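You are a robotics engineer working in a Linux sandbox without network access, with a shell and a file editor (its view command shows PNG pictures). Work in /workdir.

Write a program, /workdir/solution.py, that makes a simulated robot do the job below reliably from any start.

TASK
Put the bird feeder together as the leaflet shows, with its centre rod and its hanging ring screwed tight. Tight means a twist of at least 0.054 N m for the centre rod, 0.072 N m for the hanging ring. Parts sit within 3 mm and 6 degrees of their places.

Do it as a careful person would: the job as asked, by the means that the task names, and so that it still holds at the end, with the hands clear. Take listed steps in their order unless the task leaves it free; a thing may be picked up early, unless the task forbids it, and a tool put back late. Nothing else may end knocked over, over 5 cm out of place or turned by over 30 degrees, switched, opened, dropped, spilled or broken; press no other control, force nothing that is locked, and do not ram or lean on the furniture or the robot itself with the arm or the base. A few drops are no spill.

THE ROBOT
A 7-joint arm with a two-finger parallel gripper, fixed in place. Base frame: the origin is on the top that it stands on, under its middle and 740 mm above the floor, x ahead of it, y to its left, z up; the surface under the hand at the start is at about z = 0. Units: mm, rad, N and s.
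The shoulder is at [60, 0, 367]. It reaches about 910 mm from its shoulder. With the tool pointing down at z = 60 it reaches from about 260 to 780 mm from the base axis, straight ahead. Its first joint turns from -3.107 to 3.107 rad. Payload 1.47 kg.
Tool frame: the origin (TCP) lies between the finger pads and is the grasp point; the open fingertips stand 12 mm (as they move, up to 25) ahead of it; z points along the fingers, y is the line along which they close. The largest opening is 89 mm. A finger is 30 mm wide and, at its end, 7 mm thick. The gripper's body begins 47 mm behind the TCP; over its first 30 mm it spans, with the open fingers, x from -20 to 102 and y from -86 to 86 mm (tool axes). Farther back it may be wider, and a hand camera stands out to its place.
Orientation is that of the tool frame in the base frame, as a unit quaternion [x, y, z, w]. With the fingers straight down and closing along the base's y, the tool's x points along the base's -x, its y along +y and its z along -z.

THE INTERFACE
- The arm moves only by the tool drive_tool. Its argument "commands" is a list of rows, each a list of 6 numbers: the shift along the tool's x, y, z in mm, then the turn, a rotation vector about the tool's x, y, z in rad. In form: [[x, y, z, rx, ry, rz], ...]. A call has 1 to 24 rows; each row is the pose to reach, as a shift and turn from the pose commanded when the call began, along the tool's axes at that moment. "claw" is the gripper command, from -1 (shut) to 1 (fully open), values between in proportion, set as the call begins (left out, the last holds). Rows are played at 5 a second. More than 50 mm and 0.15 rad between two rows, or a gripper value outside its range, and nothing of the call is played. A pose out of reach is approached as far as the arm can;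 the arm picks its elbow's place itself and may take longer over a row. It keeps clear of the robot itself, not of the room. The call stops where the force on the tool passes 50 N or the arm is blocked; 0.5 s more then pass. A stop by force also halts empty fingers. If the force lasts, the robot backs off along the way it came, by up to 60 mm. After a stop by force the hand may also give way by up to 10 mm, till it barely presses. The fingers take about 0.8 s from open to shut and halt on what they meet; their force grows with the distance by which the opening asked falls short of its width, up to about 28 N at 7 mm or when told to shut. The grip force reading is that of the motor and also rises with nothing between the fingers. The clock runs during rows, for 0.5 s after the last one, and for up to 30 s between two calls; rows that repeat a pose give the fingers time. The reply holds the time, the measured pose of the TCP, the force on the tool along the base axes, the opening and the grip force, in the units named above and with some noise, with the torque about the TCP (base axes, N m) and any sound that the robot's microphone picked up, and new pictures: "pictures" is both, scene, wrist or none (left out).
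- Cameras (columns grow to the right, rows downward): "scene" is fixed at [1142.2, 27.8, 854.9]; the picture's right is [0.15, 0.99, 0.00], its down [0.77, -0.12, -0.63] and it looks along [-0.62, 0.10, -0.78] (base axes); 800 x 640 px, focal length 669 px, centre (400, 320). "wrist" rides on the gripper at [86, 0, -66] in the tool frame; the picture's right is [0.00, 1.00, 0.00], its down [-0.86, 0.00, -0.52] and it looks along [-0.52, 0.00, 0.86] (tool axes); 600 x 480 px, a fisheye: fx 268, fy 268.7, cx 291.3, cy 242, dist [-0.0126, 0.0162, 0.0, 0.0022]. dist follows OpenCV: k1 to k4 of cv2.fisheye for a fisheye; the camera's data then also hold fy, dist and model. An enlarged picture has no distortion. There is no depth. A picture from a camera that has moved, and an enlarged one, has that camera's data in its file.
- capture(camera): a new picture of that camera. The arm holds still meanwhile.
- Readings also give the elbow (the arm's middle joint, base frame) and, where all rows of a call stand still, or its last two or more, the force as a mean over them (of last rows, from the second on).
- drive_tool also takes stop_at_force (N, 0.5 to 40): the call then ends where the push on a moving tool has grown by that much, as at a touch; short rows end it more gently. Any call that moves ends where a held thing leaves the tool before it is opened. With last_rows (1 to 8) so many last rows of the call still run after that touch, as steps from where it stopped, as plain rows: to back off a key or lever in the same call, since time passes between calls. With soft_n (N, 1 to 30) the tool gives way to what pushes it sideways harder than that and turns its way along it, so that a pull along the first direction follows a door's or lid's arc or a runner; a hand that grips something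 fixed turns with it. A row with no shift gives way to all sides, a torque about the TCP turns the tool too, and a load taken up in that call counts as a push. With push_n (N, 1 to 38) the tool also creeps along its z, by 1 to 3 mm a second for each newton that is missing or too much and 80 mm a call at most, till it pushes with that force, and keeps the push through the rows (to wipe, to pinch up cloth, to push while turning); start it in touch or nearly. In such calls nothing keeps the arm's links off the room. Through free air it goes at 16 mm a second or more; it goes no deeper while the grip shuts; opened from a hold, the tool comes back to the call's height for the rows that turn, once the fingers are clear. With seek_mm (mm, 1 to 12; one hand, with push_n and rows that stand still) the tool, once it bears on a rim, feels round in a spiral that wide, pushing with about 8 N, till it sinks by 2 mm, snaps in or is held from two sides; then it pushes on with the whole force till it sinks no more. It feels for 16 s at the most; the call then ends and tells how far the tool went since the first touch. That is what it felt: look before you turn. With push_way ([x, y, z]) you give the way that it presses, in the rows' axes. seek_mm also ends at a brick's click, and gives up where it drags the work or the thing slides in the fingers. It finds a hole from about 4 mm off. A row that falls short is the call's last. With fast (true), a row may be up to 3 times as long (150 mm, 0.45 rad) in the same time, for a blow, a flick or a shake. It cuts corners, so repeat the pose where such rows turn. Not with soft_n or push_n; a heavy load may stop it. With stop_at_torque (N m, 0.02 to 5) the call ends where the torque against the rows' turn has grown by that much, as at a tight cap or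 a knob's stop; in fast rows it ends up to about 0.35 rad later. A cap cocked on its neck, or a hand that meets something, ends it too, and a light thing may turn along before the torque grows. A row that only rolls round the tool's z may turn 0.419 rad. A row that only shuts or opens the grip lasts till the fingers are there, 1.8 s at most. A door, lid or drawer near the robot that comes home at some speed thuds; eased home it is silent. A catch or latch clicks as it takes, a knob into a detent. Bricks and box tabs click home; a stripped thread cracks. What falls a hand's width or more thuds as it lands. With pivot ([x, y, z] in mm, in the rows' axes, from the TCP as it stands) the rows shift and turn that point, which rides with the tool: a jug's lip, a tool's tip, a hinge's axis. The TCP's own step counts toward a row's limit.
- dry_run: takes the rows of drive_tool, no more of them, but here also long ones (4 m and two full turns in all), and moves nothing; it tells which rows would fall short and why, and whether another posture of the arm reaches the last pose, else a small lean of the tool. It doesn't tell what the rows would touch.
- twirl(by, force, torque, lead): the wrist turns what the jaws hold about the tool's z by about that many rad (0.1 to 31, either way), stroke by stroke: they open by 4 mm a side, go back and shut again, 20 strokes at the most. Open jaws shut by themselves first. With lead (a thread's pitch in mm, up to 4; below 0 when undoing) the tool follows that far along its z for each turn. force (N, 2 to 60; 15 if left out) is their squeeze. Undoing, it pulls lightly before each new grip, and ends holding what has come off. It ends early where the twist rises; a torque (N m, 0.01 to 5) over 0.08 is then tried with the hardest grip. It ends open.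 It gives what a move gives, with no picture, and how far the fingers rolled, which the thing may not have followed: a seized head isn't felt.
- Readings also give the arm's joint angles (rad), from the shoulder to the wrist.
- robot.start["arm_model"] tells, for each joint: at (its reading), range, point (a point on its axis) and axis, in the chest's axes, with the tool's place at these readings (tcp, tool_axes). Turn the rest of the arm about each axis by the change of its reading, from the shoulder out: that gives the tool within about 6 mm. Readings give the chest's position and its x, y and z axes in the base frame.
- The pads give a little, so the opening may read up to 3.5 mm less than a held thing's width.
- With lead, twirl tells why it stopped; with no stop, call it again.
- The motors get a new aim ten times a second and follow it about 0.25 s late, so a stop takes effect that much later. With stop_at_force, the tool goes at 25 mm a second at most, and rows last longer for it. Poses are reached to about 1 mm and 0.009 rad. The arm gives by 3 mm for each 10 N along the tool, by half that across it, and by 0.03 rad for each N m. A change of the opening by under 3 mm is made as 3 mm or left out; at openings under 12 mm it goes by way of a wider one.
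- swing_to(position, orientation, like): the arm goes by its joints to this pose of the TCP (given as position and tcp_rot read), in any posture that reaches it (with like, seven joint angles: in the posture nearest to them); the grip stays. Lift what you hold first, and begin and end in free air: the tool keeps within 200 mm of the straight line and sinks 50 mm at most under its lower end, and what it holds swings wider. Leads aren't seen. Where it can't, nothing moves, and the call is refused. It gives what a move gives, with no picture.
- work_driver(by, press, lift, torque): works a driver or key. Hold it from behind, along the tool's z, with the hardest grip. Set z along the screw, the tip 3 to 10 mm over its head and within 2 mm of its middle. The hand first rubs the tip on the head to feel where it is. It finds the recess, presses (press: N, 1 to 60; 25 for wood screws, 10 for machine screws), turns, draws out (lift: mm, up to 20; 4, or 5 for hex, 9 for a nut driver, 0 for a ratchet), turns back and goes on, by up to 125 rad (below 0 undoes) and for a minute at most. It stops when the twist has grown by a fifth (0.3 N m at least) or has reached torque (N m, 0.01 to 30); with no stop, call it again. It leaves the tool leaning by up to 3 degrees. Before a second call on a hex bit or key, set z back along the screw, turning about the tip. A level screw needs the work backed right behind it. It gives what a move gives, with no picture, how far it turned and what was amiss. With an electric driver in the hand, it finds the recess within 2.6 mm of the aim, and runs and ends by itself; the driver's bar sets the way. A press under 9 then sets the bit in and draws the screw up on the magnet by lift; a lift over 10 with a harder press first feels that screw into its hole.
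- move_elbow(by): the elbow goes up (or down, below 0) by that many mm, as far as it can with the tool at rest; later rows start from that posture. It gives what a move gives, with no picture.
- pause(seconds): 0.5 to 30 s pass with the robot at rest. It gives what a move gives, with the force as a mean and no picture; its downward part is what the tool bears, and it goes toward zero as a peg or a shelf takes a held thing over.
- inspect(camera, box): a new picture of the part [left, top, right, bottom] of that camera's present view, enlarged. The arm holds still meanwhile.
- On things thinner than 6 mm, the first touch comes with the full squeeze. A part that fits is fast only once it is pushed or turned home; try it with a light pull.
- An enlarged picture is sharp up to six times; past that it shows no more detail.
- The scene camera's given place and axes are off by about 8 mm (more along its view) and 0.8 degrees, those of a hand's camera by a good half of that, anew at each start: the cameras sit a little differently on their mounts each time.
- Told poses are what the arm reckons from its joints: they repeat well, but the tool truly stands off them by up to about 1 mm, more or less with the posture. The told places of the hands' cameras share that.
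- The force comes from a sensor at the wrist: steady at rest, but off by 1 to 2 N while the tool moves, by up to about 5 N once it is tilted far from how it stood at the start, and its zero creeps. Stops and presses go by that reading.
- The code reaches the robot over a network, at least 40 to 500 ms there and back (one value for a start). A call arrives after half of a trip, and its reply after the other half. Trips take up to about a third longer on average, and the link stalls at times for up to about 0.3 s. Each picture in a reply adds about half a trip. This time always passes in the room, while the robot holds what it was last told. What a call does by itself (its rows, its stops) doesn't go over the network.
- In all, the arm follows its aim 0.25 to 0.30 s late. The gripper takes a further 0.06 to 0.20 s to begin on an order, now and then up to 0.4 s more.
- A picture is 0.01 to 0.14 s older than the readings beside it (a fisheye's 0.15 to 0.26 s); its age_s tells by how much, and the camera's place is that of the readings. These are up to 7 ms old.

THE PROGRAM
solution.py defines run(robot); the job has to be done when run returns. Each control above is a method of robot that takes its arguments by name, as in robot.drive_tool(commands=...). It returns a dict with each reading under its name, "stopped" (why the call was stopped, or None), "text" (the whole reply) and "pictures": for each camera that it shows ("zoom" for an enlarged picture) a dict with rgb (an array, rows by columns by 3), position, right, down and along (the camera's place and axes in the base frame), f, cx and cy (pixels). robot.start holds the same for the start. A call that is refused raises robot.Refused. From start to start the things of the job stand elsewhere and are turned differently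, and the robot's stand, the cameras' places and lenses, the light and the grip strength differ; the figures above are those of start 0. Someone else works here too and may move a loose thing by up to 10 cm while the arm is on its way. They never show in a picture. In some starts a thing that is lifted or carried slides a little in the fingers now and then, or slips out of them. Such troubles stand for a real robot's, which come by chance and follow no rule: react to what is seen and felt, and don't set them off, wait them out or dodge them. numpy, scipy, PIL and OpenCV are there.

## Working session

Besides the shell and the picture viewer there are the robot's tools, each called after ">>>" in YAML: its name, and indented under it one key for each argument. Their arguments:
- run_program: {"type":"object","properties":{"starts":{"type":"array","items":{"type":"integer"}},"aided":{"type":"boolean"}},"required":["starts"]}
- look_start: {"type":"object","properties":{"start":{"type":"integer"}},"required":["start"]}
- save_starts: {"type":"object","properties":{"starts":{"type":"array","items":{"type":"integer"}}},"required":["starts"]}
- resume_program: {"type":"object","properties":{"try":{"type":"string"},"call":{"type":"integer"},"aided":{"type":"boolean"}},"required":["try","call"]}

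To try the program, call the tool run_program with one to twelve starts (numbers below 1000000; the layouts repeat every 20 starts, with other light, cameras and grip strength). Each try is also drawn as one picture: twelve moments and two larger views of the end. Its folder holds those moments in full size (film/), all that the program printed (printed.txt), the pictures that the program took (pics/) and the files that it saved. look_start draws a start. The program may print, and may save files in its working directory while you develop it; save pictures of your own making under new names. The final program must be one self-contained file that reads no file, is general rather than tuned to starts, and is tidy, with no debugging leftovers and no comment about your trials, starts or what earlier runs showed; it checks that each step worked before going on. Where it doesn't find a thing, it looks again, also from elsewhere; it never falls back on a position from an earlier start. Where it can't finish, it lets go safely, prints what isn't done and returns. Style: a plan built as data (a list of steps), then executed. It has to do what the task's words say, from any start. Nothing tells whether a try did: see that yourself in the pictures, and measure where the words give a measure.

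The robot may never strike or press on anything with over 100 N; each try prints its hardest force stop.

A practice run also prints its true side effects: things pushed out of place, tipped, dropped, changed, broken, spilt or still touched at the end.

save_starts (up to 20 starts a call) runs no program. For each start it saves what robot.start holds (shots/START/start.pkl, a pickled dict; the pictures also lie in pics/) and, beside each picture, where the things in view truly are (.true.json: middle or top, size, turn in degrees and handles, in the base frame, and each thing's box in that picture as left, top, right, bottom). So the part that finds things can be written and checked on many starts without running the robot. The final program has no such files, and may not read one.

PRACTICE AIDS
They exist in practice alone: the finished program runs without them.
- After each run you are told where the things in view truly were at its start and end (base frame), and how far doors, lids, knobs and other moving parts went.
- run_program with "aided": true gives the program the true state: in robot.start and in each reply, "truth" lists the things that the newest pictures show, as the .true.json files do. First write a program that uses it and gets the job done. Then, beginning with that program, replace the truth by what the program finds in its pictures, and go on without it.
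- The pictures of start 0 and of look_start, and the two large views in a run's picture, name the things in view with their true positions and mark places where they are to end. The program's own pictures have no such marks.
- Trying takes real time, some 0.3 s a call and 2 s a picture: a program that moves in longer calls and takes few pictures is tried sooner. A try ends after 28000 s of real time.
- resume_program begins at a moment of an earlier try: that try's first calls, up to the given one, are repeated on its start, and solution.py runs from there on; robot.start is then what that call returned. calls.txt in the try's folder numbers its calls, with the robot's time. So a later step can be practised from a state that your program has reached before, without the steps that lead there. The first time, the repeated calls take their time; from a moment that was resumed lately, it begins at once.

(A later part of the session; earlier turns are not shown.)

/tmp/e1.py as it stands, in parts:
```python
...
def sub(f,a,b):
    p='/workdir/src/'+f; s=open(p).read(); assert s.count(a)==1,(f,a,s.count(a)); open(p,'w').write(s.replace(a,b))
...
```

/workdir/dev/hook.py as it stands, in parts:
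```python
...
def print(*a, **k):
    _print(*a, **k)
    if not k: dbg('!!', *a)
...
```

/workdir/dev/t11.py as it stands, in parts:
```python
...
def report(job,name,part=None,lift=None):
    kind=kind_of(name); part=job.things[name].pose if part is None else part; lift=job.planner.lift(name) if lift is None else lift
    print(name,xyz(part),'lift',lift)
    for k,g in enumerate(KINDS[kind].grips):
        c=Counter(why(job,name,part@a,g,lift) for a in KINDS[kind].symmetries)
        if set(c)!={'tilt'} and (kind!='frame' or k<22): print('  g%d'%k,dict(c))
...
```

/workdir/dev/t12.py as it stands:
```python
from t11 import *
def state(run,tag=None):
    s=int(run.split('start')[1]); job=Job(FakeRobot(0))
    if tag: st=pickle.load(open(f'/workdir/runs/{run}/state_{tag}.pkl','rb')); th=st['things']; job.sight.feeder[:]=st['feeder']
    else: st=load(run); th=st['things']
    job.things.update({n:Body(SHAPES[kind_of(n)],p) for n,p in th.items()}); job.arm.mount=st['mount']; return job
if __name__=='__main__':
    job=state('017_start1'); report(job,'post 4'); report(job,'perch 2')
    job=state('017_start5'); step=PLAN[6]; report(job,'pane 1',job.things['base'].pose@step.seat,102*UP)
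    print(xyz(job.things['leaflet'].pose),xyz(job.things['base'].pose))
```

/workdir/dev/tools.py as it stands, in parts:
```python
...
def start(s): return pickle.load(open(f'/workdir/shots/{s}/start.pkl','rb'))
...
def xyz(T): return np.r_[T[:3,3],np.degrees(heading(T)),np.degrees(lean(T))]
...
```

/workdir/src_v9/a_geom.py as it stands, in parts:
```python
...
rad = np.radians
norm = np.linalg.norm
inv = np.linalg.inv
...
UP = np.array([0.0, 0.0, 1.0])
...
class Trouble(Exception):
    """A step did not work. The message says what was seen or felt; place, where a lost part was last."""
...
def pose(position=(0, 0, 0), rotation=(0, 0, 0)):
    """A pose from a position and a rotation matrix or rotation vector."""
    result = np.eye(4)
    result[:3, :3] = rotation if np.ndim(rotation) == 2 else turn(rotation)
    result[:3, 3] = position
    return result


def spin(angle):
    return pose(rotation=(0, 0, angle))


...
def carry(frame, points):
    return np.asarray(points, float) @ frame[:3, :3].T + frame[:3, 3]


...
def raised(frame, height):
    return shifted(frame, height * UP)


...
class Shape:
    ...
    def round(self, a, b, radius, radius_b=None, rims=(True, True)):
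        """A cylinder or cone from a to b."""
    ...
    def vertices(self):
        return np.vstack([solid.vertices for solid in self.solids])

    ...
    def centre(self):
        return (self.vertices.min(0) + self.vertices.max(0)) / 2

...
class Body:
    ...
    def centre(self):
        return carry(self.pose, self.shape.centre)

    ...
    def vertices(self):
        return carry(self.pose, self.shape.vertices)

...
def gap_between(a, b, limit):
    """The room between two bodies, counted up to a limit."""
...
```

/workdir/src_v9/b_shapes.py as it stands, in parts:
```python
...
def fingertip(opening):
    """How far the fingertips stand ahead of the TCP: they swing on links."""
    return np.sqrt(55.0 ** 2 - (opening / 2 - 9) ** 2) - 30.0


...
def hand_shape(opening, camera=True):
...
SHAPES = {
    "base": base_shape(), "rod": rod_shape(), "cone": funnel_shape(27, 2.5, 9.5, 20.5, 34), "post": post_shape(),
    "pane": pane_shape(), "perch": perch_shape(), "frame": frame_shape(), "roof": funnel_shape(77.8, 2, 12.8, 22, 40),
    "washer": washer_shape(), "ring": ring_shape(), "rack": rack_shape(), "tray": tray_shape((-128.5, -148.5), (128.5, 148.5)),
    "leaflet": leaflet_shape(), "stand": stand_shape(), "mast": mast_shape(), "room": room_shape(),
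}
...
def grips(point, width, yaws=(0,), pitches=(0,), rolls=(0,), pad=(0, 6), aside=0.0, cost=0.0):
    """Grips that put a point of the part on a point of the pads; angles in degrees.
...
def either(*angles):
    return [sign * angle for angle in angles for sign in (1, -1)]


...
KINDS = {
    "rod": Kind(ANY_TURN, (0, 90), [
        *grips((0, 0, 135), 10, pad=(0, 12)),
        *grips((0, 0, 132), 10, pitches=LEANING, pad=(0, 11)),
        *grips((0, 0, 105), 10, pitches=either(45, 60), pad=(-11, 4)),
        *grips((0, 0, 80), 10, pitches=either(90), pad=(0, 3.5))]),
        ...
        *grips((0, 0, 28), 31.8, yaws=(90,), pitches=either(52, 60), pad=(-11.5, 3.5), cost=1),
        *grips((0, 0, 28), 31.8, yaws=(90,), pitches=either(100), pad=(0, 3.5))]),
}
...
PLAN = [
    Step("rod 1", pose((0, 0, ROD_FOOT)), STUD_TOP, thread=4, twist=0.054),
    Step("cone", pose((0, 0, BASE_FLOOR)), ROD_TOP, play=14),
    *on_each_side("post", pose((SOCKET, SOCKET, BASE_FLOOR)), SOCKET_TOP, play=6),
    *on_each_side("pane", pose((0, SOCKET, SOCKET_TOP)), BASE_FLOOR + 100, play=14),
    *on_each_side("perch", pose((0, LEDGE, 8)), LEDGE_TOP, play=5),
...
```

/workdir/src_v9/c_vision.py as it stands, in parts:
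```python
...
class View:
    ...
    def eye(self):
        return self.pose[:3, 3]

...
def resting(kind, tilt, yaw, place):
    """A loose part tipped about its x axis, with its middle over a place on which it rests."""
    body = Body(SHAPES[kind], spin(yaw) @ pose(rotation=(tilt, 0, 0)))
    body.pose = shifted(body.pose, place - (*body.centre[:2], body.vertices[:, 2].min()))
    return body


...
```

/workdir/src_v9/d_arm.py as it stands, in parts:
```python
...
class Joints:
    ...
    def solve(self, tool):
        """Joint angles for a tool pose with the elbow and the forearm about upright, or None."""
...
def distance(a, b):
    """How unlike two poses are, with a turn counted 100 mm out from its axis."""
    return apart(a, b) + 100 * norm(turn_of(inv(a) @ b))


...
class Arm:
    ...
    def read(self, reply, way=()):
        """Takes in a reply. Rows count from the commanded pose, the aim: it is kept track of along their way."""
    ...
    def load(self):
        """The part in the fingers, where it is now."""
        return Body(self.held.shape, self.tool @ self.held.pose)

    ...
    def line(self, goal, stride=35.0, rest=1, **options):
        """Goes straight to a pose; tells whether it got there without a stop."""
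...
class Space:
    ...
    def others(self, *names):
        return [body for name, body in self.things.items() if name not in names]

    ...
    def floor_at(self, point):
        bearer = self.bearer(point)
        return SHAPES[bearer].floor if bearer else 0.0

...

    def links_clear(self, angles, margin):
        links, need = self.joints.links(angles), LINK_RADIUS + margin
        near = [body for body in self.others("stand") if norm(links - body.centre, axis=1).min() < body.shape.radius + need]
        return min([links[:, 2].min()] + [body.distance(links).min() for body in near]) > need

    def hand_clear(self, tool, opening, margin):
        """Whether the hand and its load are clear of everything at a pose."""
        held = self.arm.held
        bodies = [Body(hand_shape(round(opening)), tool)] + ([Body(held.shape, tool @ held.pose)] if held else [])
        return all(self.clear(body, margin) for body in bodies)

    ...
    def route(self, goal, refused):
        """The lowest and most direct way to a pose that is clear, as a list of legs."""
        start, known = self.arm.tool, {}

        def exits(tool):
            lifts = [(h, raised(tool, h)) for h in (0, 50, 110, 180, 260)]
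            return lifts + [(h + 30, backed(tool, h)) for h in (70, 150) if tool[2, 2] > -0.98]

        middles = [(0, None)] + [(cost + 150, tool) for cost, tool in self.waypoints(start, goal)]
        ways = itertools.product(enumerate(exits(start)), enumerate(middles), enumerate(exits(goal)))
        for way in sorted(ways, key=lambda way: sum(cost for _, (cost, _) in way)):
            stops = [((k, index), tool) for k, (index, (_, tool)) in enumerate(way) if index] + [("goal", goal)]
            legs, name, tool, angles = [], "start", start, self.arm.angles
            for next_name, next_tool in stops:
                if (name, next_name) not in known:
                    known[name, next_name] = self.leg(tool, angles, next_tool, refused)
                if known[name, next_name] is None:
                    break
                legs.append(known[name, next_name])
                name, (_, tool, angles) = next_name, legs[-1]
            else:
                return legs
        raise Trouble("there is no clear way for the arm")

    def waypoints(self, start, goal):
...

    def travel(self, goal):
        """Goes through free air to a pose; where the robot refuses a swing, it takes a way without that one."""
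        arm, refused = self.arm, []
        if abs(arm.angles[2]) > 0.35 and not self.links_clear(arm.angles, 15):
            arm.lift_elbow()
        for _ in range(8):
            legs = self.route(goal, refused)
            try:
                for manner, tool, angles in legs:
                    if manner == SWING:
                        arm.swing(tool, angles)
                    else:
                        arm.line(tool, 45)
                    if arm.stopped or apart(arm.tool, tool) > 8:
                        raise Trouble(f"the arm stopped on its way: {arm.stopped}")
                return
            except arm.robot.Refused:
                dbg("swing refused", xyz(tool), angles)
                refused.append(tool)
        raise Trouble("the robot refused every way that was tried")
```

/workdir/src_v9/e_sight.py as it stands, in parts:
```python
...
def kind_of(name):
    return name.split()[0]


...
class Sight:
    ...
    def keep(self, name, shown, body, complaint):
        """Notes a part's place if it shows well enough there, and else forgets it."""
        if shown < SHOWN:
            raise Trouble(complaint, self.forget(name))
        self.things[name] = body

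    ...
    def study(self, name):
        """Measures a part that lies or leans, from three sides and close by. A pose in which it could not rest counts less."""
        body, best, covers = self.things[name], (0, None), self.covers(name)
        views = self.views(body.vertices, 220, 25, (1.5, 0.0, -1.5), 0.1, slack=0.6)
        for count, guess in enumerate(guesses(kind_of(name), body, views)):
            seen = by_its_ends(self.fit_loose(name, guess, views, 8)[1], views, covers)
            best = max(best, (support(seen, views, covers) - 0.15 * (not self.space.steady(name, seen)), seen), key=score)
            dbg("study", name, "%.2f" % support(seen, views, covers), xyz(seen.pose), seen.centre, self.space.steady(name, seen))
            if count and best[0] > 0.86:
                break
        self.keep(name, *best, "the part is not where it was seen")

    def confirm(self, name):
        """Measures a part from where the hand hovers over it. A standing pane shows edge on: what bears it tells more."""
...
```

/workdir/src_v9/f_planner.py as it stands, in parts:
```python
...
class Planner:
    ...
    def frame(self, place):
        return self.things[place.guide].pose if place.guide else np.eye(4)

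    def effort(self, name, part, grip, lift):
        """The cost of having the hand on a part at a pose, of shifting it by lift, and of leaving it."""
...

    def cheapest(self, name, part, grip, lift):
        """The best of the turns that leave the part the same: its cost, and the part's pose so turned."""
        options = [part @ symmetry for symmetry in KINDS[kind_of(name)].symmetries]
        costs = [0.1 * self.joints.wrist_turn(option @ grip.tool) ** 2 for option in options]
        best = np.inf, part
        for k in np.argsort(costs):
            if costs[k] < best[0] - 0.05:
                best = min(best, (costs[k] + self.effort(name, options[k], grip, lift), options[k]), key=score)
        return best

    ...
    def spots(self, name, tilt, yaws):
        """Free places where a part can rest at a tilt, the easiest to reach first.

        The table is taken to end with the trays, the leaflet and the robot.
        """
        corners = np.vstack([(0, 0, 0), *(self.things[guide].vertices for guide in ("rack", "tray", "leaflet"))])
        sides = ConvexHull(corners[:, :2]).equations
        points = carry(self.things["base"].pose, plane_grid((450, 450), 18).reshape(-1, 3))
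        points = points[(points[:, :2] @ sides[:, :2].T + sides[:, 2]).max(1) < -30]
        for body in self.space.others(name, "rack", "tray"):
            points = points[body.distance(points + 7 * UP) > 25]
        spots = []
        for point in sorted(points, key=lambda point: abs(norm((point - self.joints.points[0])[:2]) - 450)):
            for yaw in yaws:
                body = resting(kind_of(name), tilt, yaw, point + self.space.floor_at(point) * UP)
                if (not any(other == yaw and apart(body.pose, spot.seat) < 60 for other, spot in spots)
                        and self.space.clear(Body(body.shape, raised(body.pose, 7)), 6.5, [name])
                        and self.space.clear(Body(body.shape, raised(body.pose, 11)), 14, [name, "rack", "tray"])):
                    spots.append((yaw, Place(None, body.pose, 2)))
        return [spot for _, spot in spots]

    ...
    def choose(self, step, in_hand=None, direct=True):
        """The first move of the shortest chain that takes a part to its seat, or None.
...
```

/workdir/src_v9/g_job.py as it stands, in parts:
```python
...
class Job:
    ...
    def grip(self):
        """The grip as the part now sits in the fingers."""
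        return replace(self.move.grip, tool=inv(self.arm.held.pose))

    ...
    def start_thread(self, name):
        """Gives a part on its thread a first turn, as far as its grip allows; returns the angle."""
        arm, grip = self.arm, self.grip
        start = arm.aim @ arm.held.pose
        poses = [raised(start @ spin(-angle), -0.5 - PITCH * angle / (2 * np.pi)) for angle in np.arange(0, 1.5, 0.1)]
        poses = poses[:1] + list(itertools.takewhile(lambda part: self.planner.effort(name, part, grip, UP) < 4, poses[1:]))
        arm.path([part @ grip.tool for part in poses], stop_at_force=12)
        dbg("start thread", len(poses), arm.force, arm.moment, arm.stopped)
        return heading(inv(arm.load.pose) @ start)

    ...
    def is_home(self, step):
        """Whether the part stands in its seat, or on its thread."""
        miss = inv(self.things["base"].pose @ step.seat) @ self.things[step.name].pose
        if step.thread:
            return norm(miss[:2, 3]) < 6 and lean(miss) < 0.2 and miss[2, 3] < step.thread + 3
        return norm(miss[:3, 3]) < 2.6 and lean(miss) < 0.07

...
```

```bash
cd /workdir; for r in 025_start45 025_start49 026_start62 026_start69 026_start73 029_start153 030_start165; do echo $r; grep -n "stop_at_force': 12}" runs/$r/calls.log | head -1 | cut -d: -f1 | while read n; do sed -n "$((n-1)),$((n))p;$((n+3))p" runs/$r/calls.log | sed 's/.*-> //' | cut -c1-170; done; done
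cd dev; cat > t88.py <<'EOF'
from t12 import *
for run in ('030_start162','026_start62','025_start45','025_start49','026_start73','026_start69'):
    job=state(run,'survey'); step=PLAN[0]; m=job.planner.choose(step); start=job.things['base'].pose@m.seat
    print(run,KINDS['rod'].grips.index(m.grip))
    Q=[job.arm.joints.solve(start@spin(-a)@m.grip.tool) for a in np.arange(0,1.5,.1)]
    print(' q5',np.array([q[4] if q is not None else 9 for q in Q]).round(2)); print(' q6',np.array([q[5] if q is not None else 9 for q in Q]).round(2))
    print(' q3',np.array([q[2] if q is not None else 9 for q in Q]).round(2))
EOF
timeout 400 python3 t88.py
```

```text
025_start45
110.4 [424.3, 57.6, 163.0] f [-1.0, -0.8, 0.2] m [0.14, 0.01, -0.01] gap 10.0 q [ 0.07  0.   -0.07  2.61  0.79  0.64 -2.13] ["stopped in row 10: the force on the tool cha
113.1 [421.2, 59.6, 162.9] f [-0.7, -0.6, 0.0] m [0.03, 0.06, 0.03] gap 10.0 q [ 0.19 -0.09  0.06  2.78  1.3   0.18 -1.67] [] 3.3s
117.9 [400.8, 43.8, 218.8] f [0.1, -0.3, 0.2] m [0.05, 0.02, 0.01] gap 19.6 q [-0.01 -0.43  0.12  2.91  0.79  0.38 -1.24] ['mean force: [-0.26, -0.44, 0.27]'] 1.2s
025_start49
98.4 [419.0, 59.2, 162.5] f [-0.7, 0.1, 0.6] m [-0.05, 0.01, -0.02] gap 10.0 q [ 0.06  0.   -0.07  2.61  0.76  0.66 -2.17] ["stopped in row 10: the force on the tool chan
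101.5 [414.2, 61.4, 162.6] f [-0.1, -0.9, -2.1] m [0.0, -0.19, 0.0] gap 10.0 q [ 0.2  -0.11  0.07  2.8   1.36  0.15 -1.67] [] 3.7s
106.6 [392.8, 46.7, 218.9] f [0.1, -0.2, -0.1] m [-0.03, 0.01, 0.02] gap 19.6 q [-0.02 -0.47  0.16  2.94  0.81  0.38 -1.2 ] ['mean force: [-0.07, -0.12, 0.07]'] 1.2s
026_start62
107.3 [340.5, -338.8, 162.4] f [-0.8, 0.2, 0.4] m [0.03, -0.05, 0.01] gap 9.9 q [-0.94  0.16 -0.05  2.42  0.83  0.58 -1.97] ["stopped in row 10: the force on the tool cha
111.3 [341.8, -332.5, 162.5] f [-3.6, 3.0, 3.8] m [0.11, -0.03, -0.02] gap 9.9 q [-0.37  0.13 -0.31  2.64  0.91 -0.08 -0.69] ["stopped in row 15: the force on the tool ch
117.7 [325.0, -312.0, 218.5] f [-0.1, -0.2, 0.0] m [0.04, -0.01, -0.04] gap 19.7 q [ 1.14  0.53 -1.84  2.69  1.24  0.41 -0.85] ['mean force: [-0.15, -0.13, 0.08]'] 1.5s
026_start69
90.4 [417.2, 69.6, 162.7] f [-0.1, -0.4, 0.4] m [0.06, 0.06, 0.0] gap 9.9 q [ 0.36 -0.02  0.    2.63 -0.8   0.63  2.13] ["stopped in row 8: the force on the tool changed 
93.5 [422.8, 69.3, 162.5] f [-0.8, -0.5, 1.0] m [0.05, 0.02, -0.03] gap 9.9 q [ 0.34  0.22 -0.02  2.27 -0.28  1.03  2.71] [] 4.7s
97.7 [439.0, 90.1, 218.6] f [0.6, -0.4, 0.3] m [0.11, 0.06, -0.02] gap 19.7 q [ 0.36  0.17 -0.    2.15 -0.25  1.21  2.69] ['mean force: [0.52, -0.46, 0.61]'] 1.4s
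026_start73
99.6 [411.6, 63.8, 161.8] f [-0.7, -0.1, 0.2] m [0.03, -0.02, -0.01] gap 10.0 q [ 0.08 -0.02 -0.08  2.63  0.76  0.65 -2.17] ["stopped in row 10: the force on the tool cha
102.4 [406.9, 66.3, 161.9] f [0.0, -1.1, -1.8] m [0.03, -0.15, -0.04] gap 10.0 q [ 0.23 -0.12  0.07  2.82  1.38  0.14 -1.67] [] 5.6s
106.9 [385.8, 50.9, 218.3] f [0.3, -0.1, 0.1] m [0.01, 0.03, 0.0] gap 19.6 q [-0.01 -0.5   0.17  2.96  0.81  0.38 -1.18] ['mean force: [-0.01, -0.15, 0.25]'] 1.5s
029_start153
111.8 [411.6, 64.0, 162.9] f [0.0, 0.2, 0.5] m [-0.02, 0.08, 0.01] gap 10.1 q [ 0.07 -0.02 -0.07  2.63  0.76  0.66 -2.17] ["stopped in row 21: the force on the tool chang
114.6 [406.9, 66.2, 162.6] f [-1.0, -0.5, 6.6] m [0.01, 0.21, 0.0] gap 10.1 q [ 0.22 -0.13  0.08  2.82  1.36  0.14 -1.65] [] 5.6s
119.8 [386.1, 51.3, 218.2] f [0.2, 0.1, 0.5] m [-0.04, 0.07, -0.01] gap 19.6 q [-0.01 -0.5   0.18  2.96  0.81  0.38 -1.18] ['mean force: [0.09, 0.02, 0.5]'] 1.8s
030_start165
123.0 [424.7, 57.6, 162.6] f [-1.3, -0.1, 0.3] m [0.04, -0.07, -0.04] gap 9.9 q [ 0.06 -0.   -0.06  2.62  0.79  0.62 -2.11] ["stopped in row 21: the force on the tool cha
125.7 [421.2, 59.7, 162.4] f [-0.5, 0.4, 0.1] m [-0.02, -0.07, -0.05] gap 9.9 q [ 0.19 -0.09  0.07  2.78  1.32  0.17 -1.67] [] 4.6s
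130.5 [399.9, 44.5, 218.3] f [-0.5, 0.3, 0.6] m [-0.05, -0.03, -0.05] gap 19.7 q [-0.01 -0.43  0.14  2.92  0.8   0.37 -1.23] ['mean force: [-0.68, 0.25, 0.66]'] 1.5s
030_start162 3
 q5 [ 0.81  0.86  0.92  0.97  1.02  1.07  1.12  1.16  1.18  1.17  1.05 -0.04  0.11 -1.1  -1.18]
 q6 [ 0.58  0.52  0.47  0.41  0.35  0.29  0.23  0.16  0.1   0.04 -0.03 -0.11 -0.11 -0.02  0.05]
 q3 [ 0.05  0.05  0.04  0.05  0.05  0.04  0.05  0.06  0.07  0.11  0.21  0.21 -0.33 -0.18 -0.1 ]
026_start62 3
 q5 [ 0.81  0.87  0.92  0.97  1.02  1.07  1.13  1.16  1.18  1.17  1.02 -0.04  0.14 -1.11 -1.18]
 q6 [ 0.58  0.52  0.46  0.4   0.34  0.28  0.22  0.16  0.1   0.03 -0.04 -0.11 -0.11 -0.01  0.06]
 q3 [ 0.05  0.05  0.04  0.05  0.05  0.04  0.05  0.06  0.07  0.12  0.24  0.17 -0.37 -0.18 -0.09]
025_start45 3
 q5 [ 0.79  0.84  0.9   0.96  1.02  1.08  1.14  1.21  1.28  1.36  1.43  9.   -0.3   0.07  9.  ]
 q6 [ 0.63  0.58  0.53  0.48  0.42  0.36  0.29  0.23  0.17  0.1   0.04  9.   -0.16 -0.17  9.  ]
 q3 [-0.01 -0.03 -0.04 -0.04 -0.06 -0.05 -0.07 -0.07 -0.08 -0.08 -0.06  9.   -0.4   0.08  9.  ]
025_start49 3
 q5 [ 0.76  0.81  0.87  0.92  0.98  1.04  1.1   1.17  1.24  1.31  1.39  9.    9.   -0.16  0.19]
 q6 [ 0.66  0.62  0.56  0.51  0.45  0.39  0.33  0.27  0.2   0.14  0.08  9.    9.   -0.17 -0.17]
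 q3 [-0.01 -0.02 -0.04 -0.04 -0.05 -0.07 -0.07 -0.09 -0.09 -0.08 -0.08  9.    9.   -0.19  0.23]
026_start73 3
 q5 [ 0.76  0.82  0.87  0.93  0.98  1.04  1.11  1.18  1.24  1.32  1.41  9.   -0.09 -0.08  0.15]
 q6 [ 0.66  0.61  0.56  0.5   0.45  0.39  0.32  0.26  0.19  0.13  0.07  9.   -0.16 -0.17 -0.17]
 q3 [-0.02 -0.03 -0.05 -0.05 -0.07 -0.07 -0.09 -0.09 -0.11 -0.11 -0.1   9.   -0.57 -0.15  0.25]
026_start69 3
 q5 [-0.79 -0.74 -0.69 -0.64 -0.59 -0.54 -0.5  -0.45 -0.41 -0.37 -0.33 -0.29 -0.25 -0.21 -0.17]
 q6 [0.63 0.68 0.72 0.76 0.81 0.84 0.88 0.91 0.95 0.98 1.   1.03 1.05 1.07 1.09]
 q3 [ 0.02  0.01 -0.    0.   -0.01 -0.01 -0.01 -0.02 -0.02 -0.02 -0.02 -0.02 -0.02 -0.02 -0.01]
```

```bash
cd /workdir; cat dev/x1.py; cat dev/hook.py | head -80; cat /tmp/e1.py | head -12; ls runs/030_start151 runs/030_start162 | head -60; sed -n 481,486p runs/030_start151/calls.log | cut -c1-330
```

```text
def _save(job, tag):
    _pk.dump(dict(things={n: b.pose for n, b in job.things.items()}, mount=job.arm.mount, tint=job.arm.tint, feeder=job.sight.feeder, call=_CALLS[0] + _STATE.get('call0', 0),
                  wrist={k: v for k, v in _LOG[0]['pic'].items()}, scene=job.arm.scene.pose, scene_pic=_STATE['scene_pic']), open('state_%s.pkl' % tag.replace(' ', ''), 'wb'))
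    print('==', tag, 'call', _CALLS[0] + _STATE.get('call0', 0), 'real %.0f' % (_time.time() - _T0))
_T0 = _time.time()
def dev_main(robot):
    if RESUME:
        st = _pk.load(open(RESUME, 'rb')); robot.start.setdefault('pictures', {})['wrist'] = st['wrist']; _STATE['call0'] = st['call']
    job = Job(robot)
    if RESUME:
        job.things.update({n: Body(SHAPES[kind_of(n)], p) for n, p in st['things'].items()}); job.arm.mount = st['mount']; job.arm.tint = st['tint']; job.sight.feeder[:] = st['feeder']; _STATE['scene_pic'] = st['scene_pic']; job.arm.scene = View(st['scene_pic']); job.arm.scene.pose = st['scene']
    else:
        job.survey(); _STATE['scene_pic'] = _LOG[job.arm.scene.index]['pic']; _save(job, 'survey')
    for step in PLAN:
        if LAST == 'survey': return
        if step.name not in job.sight.feeder:
            job.fit(step); _save(job, step.name)
            if step.name == LAST: return
    print('review', job.sight.review())


# ======== development hooks (not part of the final program)
import pickle as _pk, time as _time, traceback as _tb, sys as _sys
np.set_printoptions(precision=2, suppress=True, linewidth=220)
_LOG = []; _CALLS = [0]; _STATE = {}
def xyz(T): return np.r_[T[:3, 3], np.degrees(heading(T)), np.degrees(lean(T))].round(2)
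class _Robot:
    def __init__(s, r): s.r = r; s.start = r.start; s.Refused = r.Refused; s.f = open('calls.log', 'w')
    def __getattr__(s, name):
        def call(**k):
            t = _time.time(); a = getattr(s.r, name)(**k); _CALLS[0] += 1
            if a.get('truth'): _STATE['truth'] = a['truth']
            kk = {x: y for x, y in k.items() if x not in ('commands', 'like', 'orientation')}
            extra = [l for l in a['text'].split('\n') if l.split(':')[0] not in ('time', 'position', 'tcp_rot', 'ft_force', 'moment', 'finger_gap', 'grasp_force', 'joint angles', 'elbow', 'chest position', 'chest axes', "joints allow a turn about the tool's z of")] if name not in ('inspect', 'capture') else ''
            if name in ('inspect', 'capture'): print(_CALLS[0], name, kk, 'pic', len(_LOG), file=s.f, flush=True)
            else: print(_CALLS[0], name, kk, len(k.get('commands', ())), np.array(k['commands'][-1]) if 'commands' in k else '', '->', a.get('time'), a.get('position'), 'f', a.get('ft_force'), 'm', a.get('moment'), 'gap', a.get('finger_gap'), 'q', np.array(a.get('joint angles', [])), extra, '%.1fs' % (_time.time() - t), file=s.f, flush=True)
            return a
        return call
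_view_init = View.__init__
def _init(self, picture, tool=None, mount=None, *a, **k):
    _view_init(self, picture, tool, mount, *a, **k)
    arm = _STATE.get('arm'); space = _STATE.get('space')
    self.index = len(_LOG)
    _LOG.append(dict(pic=picture, tint=self.tint, tool=tool, mount=mount, call=_CALLS[0], opening=arm and arm.opening, truth=_STATE.get('truth'),
                     held=arm and arm.held and (_kind(arm.held), arm.held.pose.copy()),
                     things=space and {n: b.pose.copy() for n, b in space.things.items()}, at=arm and arm.tool, scene=arm and arm.scene and arm.scene.pose))
    with open('log.stream', 'ab') as f: _pk.dump(_LOG[-1], f)
    if len(_LOG) > 8: _LOG[-1] = None
View.__init__ = _init
def _kind(body): return [k for k, v in SHAPES.items() if v is body.shape][0]
_space_init = Space.__init__
def _sinit(self, arm): _space_init(self, arm); _STATE.update(arm=arm, space=self)
Space.__init__ = _sinit
_DBG = open('dbg.log', 'w')
def dbg(*a): _print('#%d' % (_CALLS[0] + _STATE.get('call0', 0)), 'p%d' % (len(_LOG) - 1), *a, file=_DBG, flush=True)
_print = print
def print(*a, **k):
    _print(*a, **k)
    if not k: dbg('!!', *a)
_run = run
def run(robot):
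    t = _time.time()
    try:
        (dev_main if 'dev_main' in globals() else _run)(_Robot(robot))
    except Exception:
        _tb.print_exc(file=_sys.stdout); _tb.print_exc(file=_DBG); _DBG.flush()
    finally:
        sp = _STATE.get('space')
        _pk.dump(dict(things=sp and {n: b.pose for n, b in sp.things.items()}, mount=sp and sp.arm.mount), open('log.pkl', 'wb'))
        print('calls', _CALLS[0], 'pictures', len(_LOG), 'real %.0f s' % (_time.time() - t), 'cpu %.0f s' % _time.process_time(), 'MB %.0f' % (__import__('resource').getrusage(0).ru_maxrss / 1e3))
import sys; sys.path.insert(0,'/workdir/dev')
def sub(f,a,b):
    p='/workdir/src/'+f; s=open(p).read(); assert s.count(a)==1,(f,a,s.count(a)); open(p,'w').write(s.replace(a,b))
sub('d_arm.py','''        """Goes through free air to a pose; where the robot refuses a swing, it tries another way."""
        if abs(self.arm.angles[2]) > 0.35 and not self.links_clear(self.arm.angles, 15):
            self.arm.lift_elbow()
        for refusals in range(4):
            legs = next(itertools.islice(self.routes(goal), 3 * refusals, None), None)
            if legs is None:
                break
            try:
                for manner, tool, angles in legs:
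runs/030_start151:
calls.log
calls.txt
dbg.log
film
film.png
log.pkl
log.stream
pics
printed.txt
solution.py
state_cone.pkl
state_frame.pkl
state_pane1.pkl
state_pane2.pkl
state_pane3.pkl
state_pane4.pkl
state_perch1.pkl
state_perch2.pkl
state_perch3.pkl
state_perch4.pkl
state_post1.pkl
state_post2.pkl
state_post3.pkl
state_post4.pkl
state_rod1.pkl
state_roof.pkl
state_survey.pkl
state_washer.pkl

runs/030_start162:
calls.log
calls.txt
dbg.log
film
film.png
log.pkl
log.stream
pics
printed.txt
solution.py
state_survey.pkl
481 drive_tool {'claw': -1.0} 2 [0. 0. 0. 0. 0. 0.] -> 964.3 [690.2, -287.5, 47.6] f [-1.1, -0.4, -0.2] m [0.07, -0.16, 0.02] gap 5.5 q [-0.42  1.19 -0.01  0.99  0.01  0.96  0.35] ['mean force: [-1.06, -0.3, -0.24]'] 2.0s
482 drive_tool {'stop_at_force': 14} 4 [  0.07  -0.06 -14.87   0.    -0.    -0.  ] -> 965.7 [689.9, -287.7, 63.2] f [-1.1, -0.6, -0.8] m [0.1, -0.17, 0.02] gap 5.5 q [-0.42  1.16 -0.01  1.01  0.01  0.98  0.35] [] 2.3s
483 swing_to {'position': [558.4944672461735, 57.425254389631824, 237.48563099420264]} 0  -> 967.4 [671.6, -66.2, 186.9] f [0.7, 7.0, 3.8] m [-0.67, -0.08, 0.01] gap 0.0 q [-0.12  0.62  0.01  1.59  0.01  0.9  -0.19] ['stopped: the held thing left the tool; the commanded pose is now the measured one'] 2.7s
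484 swing_to {'position': [695.5803126956105, -35.17207528190955, 290.32783830238054]} 0  -> 969.2 [695.5, -35.0, 290.3] f [-1.1, -0.5, -0.6] m [0.12, -0.19, 0.0] gap 0.0 q [-0.16  0.49  0.06  1.52  0.22  1.   -1.11] [] 2.7s
485 drive_tool {'claw': 1.0} 2 [0. 0. 0. 0. 0. 0.] -> 971.2 [695.5, -35.1, 290.4] f [-1.1, -0.3, -0.5] m [0.09, -0.18, -0.01] gap 88.7 q [-0.17  0.5   0.06  1.52  0.22  1.   -1.11] ['mean force: [-1.07, -0.34, -0.45]'] 1.7s
486 inspect {'camera': 'wrist', 'box': [154, 92, 424, 362]} pic 127
```

```bash
cd /workdir; cat > /tmp/e90.py <<'EOF'
exec(open('/tmp/e1.py').read().split("sub('d_arm.py'")[0])
sub('b_shapes.py','''        *grips((0, 0, 28), 31.8, yaws=(90,), pitches=either(100), pad=(0, 3.5))]),''',
'''        *grips((0, 0, 6), 23.8, yaws=(90, 70, 110), pitches=either(90, 108, 125), pad=(-6, 6))]),''')
sub('d_arm.py','''    def links_clear(self, angles, margin):''','''    def unsunk(self, body):
        """A body, raised by as much as it seems to reach into the floor."""
        lowest = body.vertices[body.vertices[:, 2].argmin()]
        return Body(body.shape, raised(body.pose, max(self.floor_at(lowest) - lowest[2], 0)))

    def links_clear(self, angles, margin):''')
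sub('e_sight.py','''        self.keep(name, *best, "the part is not where it was seen")

    def confirm''','''        self.keep(name, best[0], self.space.unsunk(best[1]), "the part is not where it was seen")

    def confirm''')
sub('f_planner.py','''    def cheapest(self, name, part, grip, lift):''','''    def at_ease(self, name, part, grip):
        """Whether the hand can follow a part to a pose; through a straight wrist, the arm would swing round."""
        return self.effort(name, part, grip, UP) < 4 and self.joints.solve(part @ grip.tool)[5] > 0.16

    def cheapest(self, name, part, grip, lift):''')
sub('g_job.py','''lambda part: self.planner.effort(name, part, grip, UP) < 4, poses[1:]))''','''lambda part: self.planner.at_ease(name, part, grip), poses[1:]))''')
sub('d_arm.py','''        """The lowest and most direct way to a pose that is clear, as a list of legs."""''','''        """The lowest and most direct way to a pose that is clear, as a list of legs, or None."""''')
sub('d_arm.py','''                return legs
        raise Trouble("there is no clear way for the arm")
''','''                return legs
        return None
''')
sub('d_arm.py','''    def travel(self, goal):
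        """Goes through free air to a pose; where the robot refuses a swing, it takes a way without that one."""''','''    def rise(self):
        """Takes the hand higher, where more ways are open."""
        arm = self.arm
        way = [raised(arm.tool, height) for height in range(10, 90, 10)]
        if arm.tool[2, 3] > 350 or not all(self.hand_clear(tool, arm.opening, 3) for tool in way):
            raise Trouble("there is no clear way for the arm")
        arm.line(way[-1], 5, stop_at_force=10)

    def travel(self, goal):
        """Goes through free air to a pose; where the robot refuses a swing, it takes a way without that one."""''')
sub('d_arm.py','''            legs = self.route(goal, refused)
            try:''','''            legs = self.route(goal, refused)
            if legs is None:
                self.rise()
                continue
            try:''')
sub('d_arm.py','''raise Trouble("the robot refused every way that was tried")''','''raise Trouble("none of the ways that were tried led there")''')
EOF
python3 /tmp/e90.py; ./b end; cd dev; head -20 tools.py; cat t16.py | head -40
```

```text
2309 solution.py
import sys,pickle,glob,json; sys.path.insert(0,'/workdir/dev')
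import numpy as np
np.set_printoptions(precision=2,suppress=True,linewidth=200)
for f in sorted(glob.glob('/workdir/src/*.py')): exec(compile(open(f).read(),f,'exec'),globals())
from mont import mont
M0=np.array([[0,1,0],[-.8557,0,-.5175],[-.5175,0,.8557]]).T; m0=np.array([86,0,-66.])
def overlay(view,bodies,covers=(),crop=True,size=600,pad=15,gamma=1):
    U=[view.project(visible_edges(b,view,covers,3)[0]) for b in bodies]; A=np.vstack(U)
    lo,hi=np.zeros(2,int),view.size
    if crop and len(A): lo=np.maximum(A.min(0)-pad,0).astype(int); hi=np.minimum(A.max(0)+pad,view.size).astype(int)
    im=view.rgb[lo[1]:hi[1],lo[0]:hi[0]]; k=size/max(im.shape[:2]); im=cv2.resize(im,None,fx=k,fy=k,interpolation=cv2.INTER_CUBIC)
    if gamma!=1: im=(255*(im/255.)**gamma).astype(np.uint8)
    for j,V in enumerate(U):
        for u in (V-lo+.5)*k-.5: cv2.circle(im,tuple((u*16).astype(int).tolist()),11,[(255,0,255),(0,255,255),(255,255,0)][j%3],-1,16,4)
    return im
def oldview(l,cal=pickle.load(open('/workdir/dev/cal0.pkl','rb'))):
    if l['camera']=='scene': return View(l['pic'])
    T=told_pose(l['pic'])[:3,:3]@M0.T
    return View(l['pic'],pose(l['pic']['position']-T@m0-[1.2,-1.2,0],T),pose(m0+cal[3:],turn(cal[:3])@M0))
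def start(s): return pickle.load(open(f'/workdir/shots/{s}/start.pkl','rb'))
from t12 import *
def upto(job,name):
    for step in PLAN:
        if step.name==name: return step
        job.things[step.name].pose=job.things['base'].pose@step.seat
def relabel(job):
    b=job.things['base'].pose; out=job.arm.joints.bearing(b[:3,3]); job.things['base'].pose=b@spin(min(QUARTERS,key=lambda side:abs(wrap(heading(b)+side-out))))
if __name__=='__main__':
  for run in ('017_start1','017_start5'):
    job=state(run,'survey'); relabel(job)
    if run[-1]=='1': job.things['post 3']=Body(SHAPES['post'],pickle.load(open('l1post.pkl','rb')))
    for step in PLAN:
        p=job.things[step.name].pose.copy(); r=solve(job,step); print(run[-1],step.name,r)
        if r[-1][0]!='F':
            job.things[step.name].pose=p; report(job,step.name); report(job,step.name,job.things['base'].pose@step.seat,(step.mouth-step.seat[2,3]+20)*UP)
            job.things[step.name].pose=job.things['base'].pose@step.seat
```

```bash
cd /workdir; cat > /tmp/e91.py <<'EOF'
exec(open('/tmp/e1.py').read().split("sub('d_arm.py'")[0])
sub('b_shapes.py','''        *grips((0, 0, 6), 23.8, yaws=(90, 70, 110)''','''        *grips((0, 0, 28), 31.8, yaws=(90,), pitches=either(108), pad=(0, 3), cost=1),
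        *grips((0, 0, 6), 23.8, yaws=(90, 70, 110)''')
sub('f_planner.py','''and self.joints.solve(part @ grip.tool)[5] > 0.16''','''and abs(self.joints.solve(part @ grip.tool)[5]) > 0.16''')
EOF
python3 /tmp/e91.py; cd dev; cat > t87.py <<'EOF'
from t16 import *
run='030_start151'; L=load(run); job=state(run,'washer')
P=L['views'][135]['things']['ring']
job.things['ring']=job.space.unsunk(Body(SHAPES['ring'],raised(P,2)))
print(xyz(job.things['ring'].pose)); report(job,'ring'); t=time.time()
print(solve(job,PLAN[-1]), time.time()-t)
EOF
grep -n "def solve" -A22 t7.py; timeout 500 python3 t87.py | head -50
```

```text
15:def solve(job,step,quiet=False):
16-    out=[]
17-    for _ in range(4):
18-        t=time.time(); m=job.planner.choose(step)
19-        if m is None: return out+['NONE %.0fs'%(time.time()-t)]
20-        job.things[step.name].pose=raised(job.planner.frame(m.place)@m.seat,-m.place.drop)
21-        out.append('%s/g%d%s'%('F' if m.place.final else m.place.guide or ('lie' if lean(m.seat)>.5 else 'spot'),KINDS[kind_of(step.name)].grips.index(m.grip),'(%.0fs)'%(time.time()-t) if time.time()-t>3 else ''))
22-        if job.is_home(step): return out
23-    return out+['LOOP']
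24-if __name__=='__main__':
25-  for s in eval(sys.argv[1]):
26-    job=nominal(s); print('start',s,*['%s:%s'%(step.name,'>'.join(solve(job,step))) for step in PLAN],flush=True)
[ 711.81 -123.02   19.76  113.25  108.39]
ring [ 711.81 -123.02   19.76  113.25  108.39] lift [ 0.  0. 15.]
  g64 {'tilt': 1, 'table': 1}
  g65 {'wrist': 1, 'tilt': 1}
  g66 {'tilt': 1, 'table': 1}
  g67 {'wrist': 1, 'tilt': 1}
  g68 {'tilt': 1, 'ikxxx': 1}
  g69 {'wrist': 1, 'tilt': 1}
  g70 {'tilt': 1, 'ok': 1}
  g71 {'ok': 1, 'tilt': 1}
  g72 {'tilt': 1, 'ikxxx': 1}
  g73 {'wrist': 1, 'tilt': 1}
  g74 {'tilt': 1, 'ok': 1}
  g75 {'ok': 1, 'tilt': 1}
  g76 {'tilt': 1, 'ok': 1}
  g77 {'ok': 1, 'tilt': 1}
  g78 {'tilt': 1, 'tray@0': 1}
  g79 {'wrist': 1, 'tilt': 1}
  g80 {'tilt': 1, 'tray@0': 1}
  g81 {'tray@0': 1, 'tilt': 1}
  g82 {'tilt': 1, 'table': 1}
  g83 {'table': 1, 'tilt': 1}
  g84 {'tilt': 1, 'tray@0': 1}
  g85 {'tray@0': 1, 'tilt': 1}
  g86 {'tilt': 1, 'ok': 1}
  g87 {'ok': 1, 'tilt': 1}
  g88 {'tilt': 1, 'tray@0': 1}
  g89 {'tray@0': 1, 'tilt': 1}
['lie/g70(5s)', 'F/g68'] 4.5897345542907715
```

```bash
cd /workdir; sed -i 's/23.8, yaws=(90, 70, 110), pitches=either(90, 108, 125)/23.8, yaws=(90,), pitches=either(90, 108, 125)/' src/b_shapes.py; cd dev; cat > t87.py <<'EOF'
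from t16 import *
run='030_start151'; L=load(run); job=state(run,'washer')
P=L['views'][135]['things']['ring']
job.things['ring']=job.space.unsunk(Body(SHAPES['ring'],raised(P,2)))
m=job.planner.choose(PLAN[-1]); G=KINDS['ring'].grips; print(G.index(m.grip), xyz(m.seat), job.space.floor_at(m.seat[:3,3]))
for k in range(70,78):
    print(k, G[k].cost, job.planner.cheapest('ring',job.things['ring'].pose,G[k],15*UP)[0], job.planner.cheapest('ring',m.place.seat,G[k],22*UP)[0])
report(job,'ring',m.seat,22*UP)
for k in (70,74,76): print(k, carry(inv(G[k].tool),np.array([G[k].point])), fingertip(G[k].width), gap_between(Body(hand_shape(round(G[k].width+1)),G[k].tool),Body(SHAPES['ring'],np.eye(4)),5))
EOF
timeout 500 python3 t87.py | head -50
```

```text
70 [475.98 156.05  15.48  -0.   108.  ] 0.0
70 4.6 0.03177452448892711 0.3173053871581083
71 4.699999999999999 0.885262294489243 inf
72 3.0 inf 0.16704749354674875
73 3.1 inf 0.744519755882446
74 3.6 0.03426445432901074 inf
75 3.7 0.8162859570379918 inf
76 4.166666666666667 0.05833096372372398 inf
77 4.266666666666667 0.639654234209978 inf
ring [475.98 156.05  15.48  -0.   108.  ] lift [ 0.  0. 22.]
  g64 {'table': 1, 'tilt': 1}
  g65 {'tilt': 1, 'table': 1}
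  g66 {'table': 1, 'tilt': 1}
  g67 {'tilt': 1, 'ok': 1}
  g68 {'ok': 1, 'tilt': 1}
  g69 {'tilt': 1, 'ok': 1}
  g70 {'ok': 1, 'tilt': 1}
  g71 {'tilt': 1, 'roof@0': 1}
  g72 {'ok': 1, 'tilt': 1}
  g73 {'tilt': 1, 'ok': 1}
  g74 {'roof@0': 1, 'tilt': 1}
  g75 {'tilt': 1, 'frame@0': 1}
  g76 {'perch 1@0': 1, 'tilt': 1}
  g77 {'tilt': 1, 'perch 1@0': 1}
70 [[-0.    0.   21.57]] 24.565465268794327 0.9299999999999962
74 [[ 6.    0.   18.92]] 24.923492241480787 0.5999999999999979
76 [[ 6.    0.   18.92]] 24.923492241480787 0.5999999999999979
```

```bash
cd /workdir; grep -H " plan .* None" runs/0{25,26,28,29,30}_*/dbg.log | sed 's/runs.//; s/.dbg.log//' | cut -c1-120 | head -40; grep -H " plan .* \(rack\|base\) " runs/0{25,26,28,29,30}_*/dbg.log | awk '{print $4,$6}' | sort | uniq -c
```

```text
025_start41:#383 p98 plan perch 2 None grip 48 [465.39 338.6   38.06  31.36]
025_start45:#397 p105 plan perch 4 None grip 42 [580.85 425.54  26.83  55.81]
026_start61:#394 p101 plan perch 2 None grip 48 [465.37 340.28  36.75  32.74]
026_start68:#345 p89 plan perch 2 None grip 37 [210.19 128.14  30.44  40.49]
026_start68:#411 p107 plan perch 3 None grip 37 [239.69  59.34  29.35  28.7 ]
028_start121:#407 p103 plan perch 2 None grip 48 [466.68 345.05  36.48  39.06]
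028_start125:#403 p105 plan perch 4 None grip 42 [581.06 425.83  27.62  55.7 ]
029_start128:#339 p86 plan perch 2 None grip 37 [209.66 128.09  29.33  41.05]
029_start141:#500 p124 plan perch 2 None grip 48 [465.58 345.3   36.56  39.14]
029_start145:#400 p105 plan perch 4 None grip 42 [581.46 425.17  26.78  55.64]
029_start148:#346 p86 plan perch 2 None grip 37 [210.45 128.9   29.3   40.19]
030_start161:#390 p98 plan perch 2 None grip 48 [466.45 344.83  36.64  39.26]
030_start165:#415 p108 plan perch 4 None grip 42 [581.34 425.65  27.42  55.05]
030_start168:#347 p88 plan perch 2 None grip 37 [210.44 128.49  29.47  40.46]
      9 pane base
      5 perch base
     11 perch rack
      6 post rack
```

```bash
cd /workdir; cat > /tmp/e92.py <<'EOF'
exec(open('/tmp/e1.py').read().split("sub('d_arm.py'")[0])
sub('f_planner.py','''        for body in self.space.others(name, "rack", "tray"):
            points = points[body.distance(points + 7 * UP) > 25]
        spots = []
        for point in sorted(points, key=lambda point: abs(norm((point - self.joints.points[0])[:2]) - 450)):
''','''        room = np.min([body.distance(points + 7 * UP) for body in self.space.others(name, "rack", "tray")], 0)
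        costs = abs(norm((points - self.joints.points[0])[:, :2], axis=1) - 450) + 3 * np.maximum(75 - room, 0)
        spots = []
        for point in points[room > 25][np.argsort(costs[room > 25])]:
''')
sub('f_planner.py','''the easiest to reach first.''','''those with room around them and easy to reach first.''')
EOF
python3 /tmp/e92.py; cd dev; cat > t89.py <<'EOF'
from t16 import *
def chain(job,step):
    out=[]
    for _ in range(4):
        t=time.time(); m=job.planner.choose(step)
        if m is None: return out+['NONE']
        job.things[step.name].pose=raised(job.planner.frame(m.place)@m.seat,-m.place.drop)
        out.append('%s/g%d(%.0f,%.0f;%.0fs)'%('F' if m.place.final else m.place.guide or 'spot',KINDS[kind_of(step.name)].grips.index(m.grip),*job.things[step.name].centre[:2],time.time()-t))
        if job.is_home(step): break
    return out
for run,tag,name in (('030_start161','perch1','perch 2'),('030_start165','perch3','perch 4'),('030_start168','perch1','perch 2')):
    job=state(run,tag); step=[s for s in PLAN if s.name==name][0]
    print(run,name in job.things and xyz(job.things[name].pose), name in job.things and chain(job,step)); print(grep if 0 else '',flush=True)
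run='030_start151'; L=load(run); job=state(run,'washer'); job.things['ring']=job.space.unsunk(Body(SHAPES['ring'],raised(L['views'][135]['things']['ring'],2)))
print(chain(job,PLAN[-1]))
EOF
timeout 550 python3 t89.py; cd ..; grep -A28 "plan perch 2 None" runs/030_start161/dbg.log | grep "plan\|!!\|study" | cut -c1-130
```

```text
030_start161 [460.48 381.09  16.22 -50.63 104.89] ['NONE']

030_start165 [553.75 447.6    0.32  55.47  80.38] ['base/g38(495,110;0s)']

030_start168 False False

['spot/g74(464,190;4s)', 'F/g68(558,57;0s)']
#390 p98 plan perch 2 None grip 48 [466.45 344.83  36.64  39.26]
#418 p104 study perch 2 0.89 [362.88 289.05   5.75  45.15  81.7 ] [377.61 274.39   8.78] True
#418 p104 study perch 2 0.89 [ 363.51  289.92    7.88 -134.85   85.11] [378.35 275.16   9.68] True
#427 p107 study perch 2 0.91 [363.11 289.39   6.36  45.18  82.92] [377.89 274.7    8.95] True
#427 p107 study perch 2 0.86 [ 363.45  289.14    3.7  -134.84   78.4 ] [378.03 274.63   7.93] True
#427 p107 plan perch 2 rack grip 36 [400.45 291.72  33.39 135.21]
#449 p113 plan perch 2 final grip 3 [433.45 227.65  56.08 135.28]
#472 p119 !! == perch 2 call 472 real 2143
```

```bash
cd /workdir/dev; python3 - <<'EOF'
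s=open('t89.py').read()
a=s.index("for run,tag,name"); 
s=s[:a]+'''for run,tag,name,i in (('030_start161','perch1','perch 2',99),('030_start165','perch3','perch 4',109),('030_start168','perch1','perch 2',89),('026_start68','perch2','perch 3',108)):
    job=state(run,tag); step=[s for s in PLAN if s.name==name][0]; L=load(run)
    job.things[name]=job.space.unsunk(Body(SHAPES['perch'],L['views'][i]['things'][name])); print(xyz(L['views'][i]['things'][name]))
    print(run,xyz(job.things[name].pose), chain(job,step),flush=True); del L
'''
open('t89.py','w').write(s)
EOF
timeout 550 python3 t89.py
```

```text
[464.2  379.21  19.1  -50.71 104.65]
030_start161 [464.2  379.21  19.13 -50.71 104.65] ['spot/g48(378,274;2s)', 'rack/g36(427,225;0s)', 'F/g3(636,-18;0s)']
[552.21 446.07   3.43  55.05  84.3 ]
030_start165 [552.21 446.07   3.43  55.05  84.3 ] ['spot/g42(513,-55;2s)', 'base/g36(495,110;0s)']
[209.11  90.54   3.22 130.47  84.63]
030_start168 [209.11  90.54   3.22 130.47  84.63] ['spot/g37(557,226;2s)', 'rack/g36(428,224;0s)', 'F/g3(610,-53;0s)']
[230.87  22.63   2.8  118.67  84.01]
026_start68 [230.87  22.63   3.   118.67  84.01] ['spot/g37(380,269;2s)', 'rack/g36(428,223;1s)', 'F/g5(494,-46;1s)']
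```

```bash
cd /workdir/dev; (timeout 560 python3 t19.py 030_start151 1 ring,cone 8 > /tmp/a.txt 2>&1 &) ; timeout 560 python3 t19.py 030_start165 2 ring,cone 8 > /tmp/b.txt 2>&1; sleep 5; cat /tmp/a.txt /tmp/b.txt
```

```text
1 ring 0 1 1 1 1 1 1 1 1
1 ring 108 X(758,-363,-71) 2 2 2 X(801,-372,174) 1 X(769,-394,-63) 2
1 cone 0 1 1 1 1 1 1 1 1
5 ring 0 1 1 1 1 1 X(123,-41,-139) 1 X(127,-40,-59)
5 ring 108 1 2 1 2 X(167,-135,-23) X(139,-24,82) 1 X(30,-162,132)
5 cone 0 1 1 1 1 1 1 1 1
5 cone 119 X(500,-48,-5) X(322,-135,157) X(321,-153,153) X(368,-226,-38) X(366,-173,-105) X(345,-161,25) X(354,-185,-98) X(378,-121,-164)
```

```bash
cd /workdir/dev; cat > t90.py <<'EOF'
from t16 import *
job=state('030_start165','rod1'); 
for yaw in (0,90,180,270):
    p=np.array([400,-150,4.]); b=resting('cone',rad(119),rad(yaw),p); job.things['cone']=b
    print(yaw, job.space.floor_at(p), b.centre); report(job,'cone')
job.things['cone']=Body(SHAPES['cone'],pose((400,-150,4))); report(job,'cone')
report(job,'cone',job.things['base'].pose@PLAN[1].seat,186*UP)
EOF
timeout 500 python3 t90.py
```

```text
0 4.0 [ 400.   -150.     20.58]
cone [ 400.   -135.13   28.83    0.    119.  ] lift [ 0.  0. 15.]
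  g11 {'tilt': 21, 'table': 3}
  g12 {'tilt': 21, 'table': 3}
  g13 {'tilt': 17, 'table': 7}
  g14 {'tilt': 17, 'table': 7}
  g15 {'tilt': 17, 'table': 6, 'tray@0': 1}
  g16 {'tilt': 17, 'table': 6, 'tray@0': 1}
90 4.0 [ 400.   -150.     20.58]
cone [ 385.13 -150.     28.83   90.    119.  ] lift [ 0.  0. 15.]
  g11 {'tilt': 21, 'table': 3}
  g12 {'tilt': 21, 'wrist': 3}
  g13 {'tilt': 17, 'table': 7}
  g14 {'tilt': 17, 'wrist': 7}
  g15 {'tilt': 17, 'table': 6, 'tray@0': 1}
  g16 {'tilt': 17, 'wrist': 7}
180 4.0 [ 400.   -150.     20.58]
cone [ 400.   -164.87   28.83  180.    119.  ] lift [ 0.  0. 15.]
  g11 {'tilt': 21, 'table': 3}
  g12 {'tilt': 21, 'table': 3}
  g13 {'tilt': 17, 'table': 7}
  g14 {'tilt': 17, 'table': 7}
  g15 {'tilt': 17, 'table': 6, 'tray@0': 1}
  g16 {'tilt': 17, 'table': 6, 'tray@0': 1}
270 4.0 [ 400.   -150.     20.58]
cone [ 414.87 -150.     28.83  -90.    119.  ] lift [ 0.  0. 25.]
  g11 {'tilt': 21, 'table': 3}
  g12 {'tilt': 21, 'table': 3}
  g13 {'tilt': 17, 'table': 4, 'wrist': 3}
  g14 {'tilt': 17, 'table': 7}
  g15 {'tilt': 17, 'table': 3, 'tray@0': 1, 'wrist': 3}
  g16 {'tilt': 17, 'table': 6, 'tray@0': 1}
cone [ 400. -150.    4.    0.    0.] lift [ 0.  0. 15.]
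  g0 {'ok': 20, 'wrist': 4}
  g1 {'ptp': 4, 'ok': 16, 'wrist': 4}
  g2 {'ok': 18, 'ptp': 2, 'wrist': 4}
  g3 {'ok': 19, 'wrist': 5}
  g4 {'ok': 21, 'wrist': 3}
  g5 {'ok': 18, 'wrist': 6}
  g6 {'ok': 22, 'wrist': 2}
  g7 {'ikxx-': 1, 'ikx--': 2, 'ok': 12, 'wrist': 6, 'links': 2, 'ikxxx': 1}
  g8 {'ok': 20, 'links': 2, 'wrist': 2}
  g9 {'ikxxx': 5, 'ikxx-': 2, 'ok': 7, 'wrist': 6, 'links': 1, 'rod 1@2': 2, 'ikx--': 1}
  g10 {'ok': 13, 'base@0': 4, 'roof@0': 1, 'wrist': 2, 'frame@0': 4}
  g11 {'ikxxx': 7, 'ok': 7, 'wrist': 6, 'links': 1, 'rod 1@2': 2, 'ikxx-': 1}
  g12 {'ok': 10, 'base@0': 4, 'tray@0': 8, 'wrist': 2}
cone [427.72  61.87   8.    36.25   0.  ] lift [  0.   0. 186.]
  g0 {'rod 1@0': 20, 'wrist': 4}
  g1 {'rod 1@0': 19, 'wrist': 5}
  g2 {'rod 1@0': 20, 'wrist': 4}
  g3 {'rod 1@0': 19, 'wrist': 5}
  g4 {'rod 1@0': 21, 'wrist': 3}
  g5 {'rod 1@0': 19, 'wrist': 5}
  g6 {'ok': 17, 'ptp': 4, 'wrist': 3}
  g7 {'rod 1@0': 18, 'wrist': 6}
  g8 {'ok': 16, 'leaflet@2': 2, 'ptp': 3, 'wrist': 3}
  g9 {'ikx-x': 3, 'ikx--': 2, 'ok': 8, 'wrist': 6, 'links': 2, 'ikxxx': 3}
  g10 {'ok': 17, 'leaflet@2': 4, 'ik-x-': 1, 'wrist': 2}
  g11 {'ikx-x': 2, 'ikx--': 1, 'ok': 7, 'wrist': 6, 'links': 1, 'leaflet@2': 4, 'ikxxx': 2, 'ikxx-': 1}
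  g12 {'ok': 13, 'leaflet@2': 4, 'leaflet@0': 2, 'wrist': 2, 'tray@0': 3}
```

```bash
cd /workdir; ./b end 030_start151/state_washer.pkl
```

```text
2310 solution.py
```

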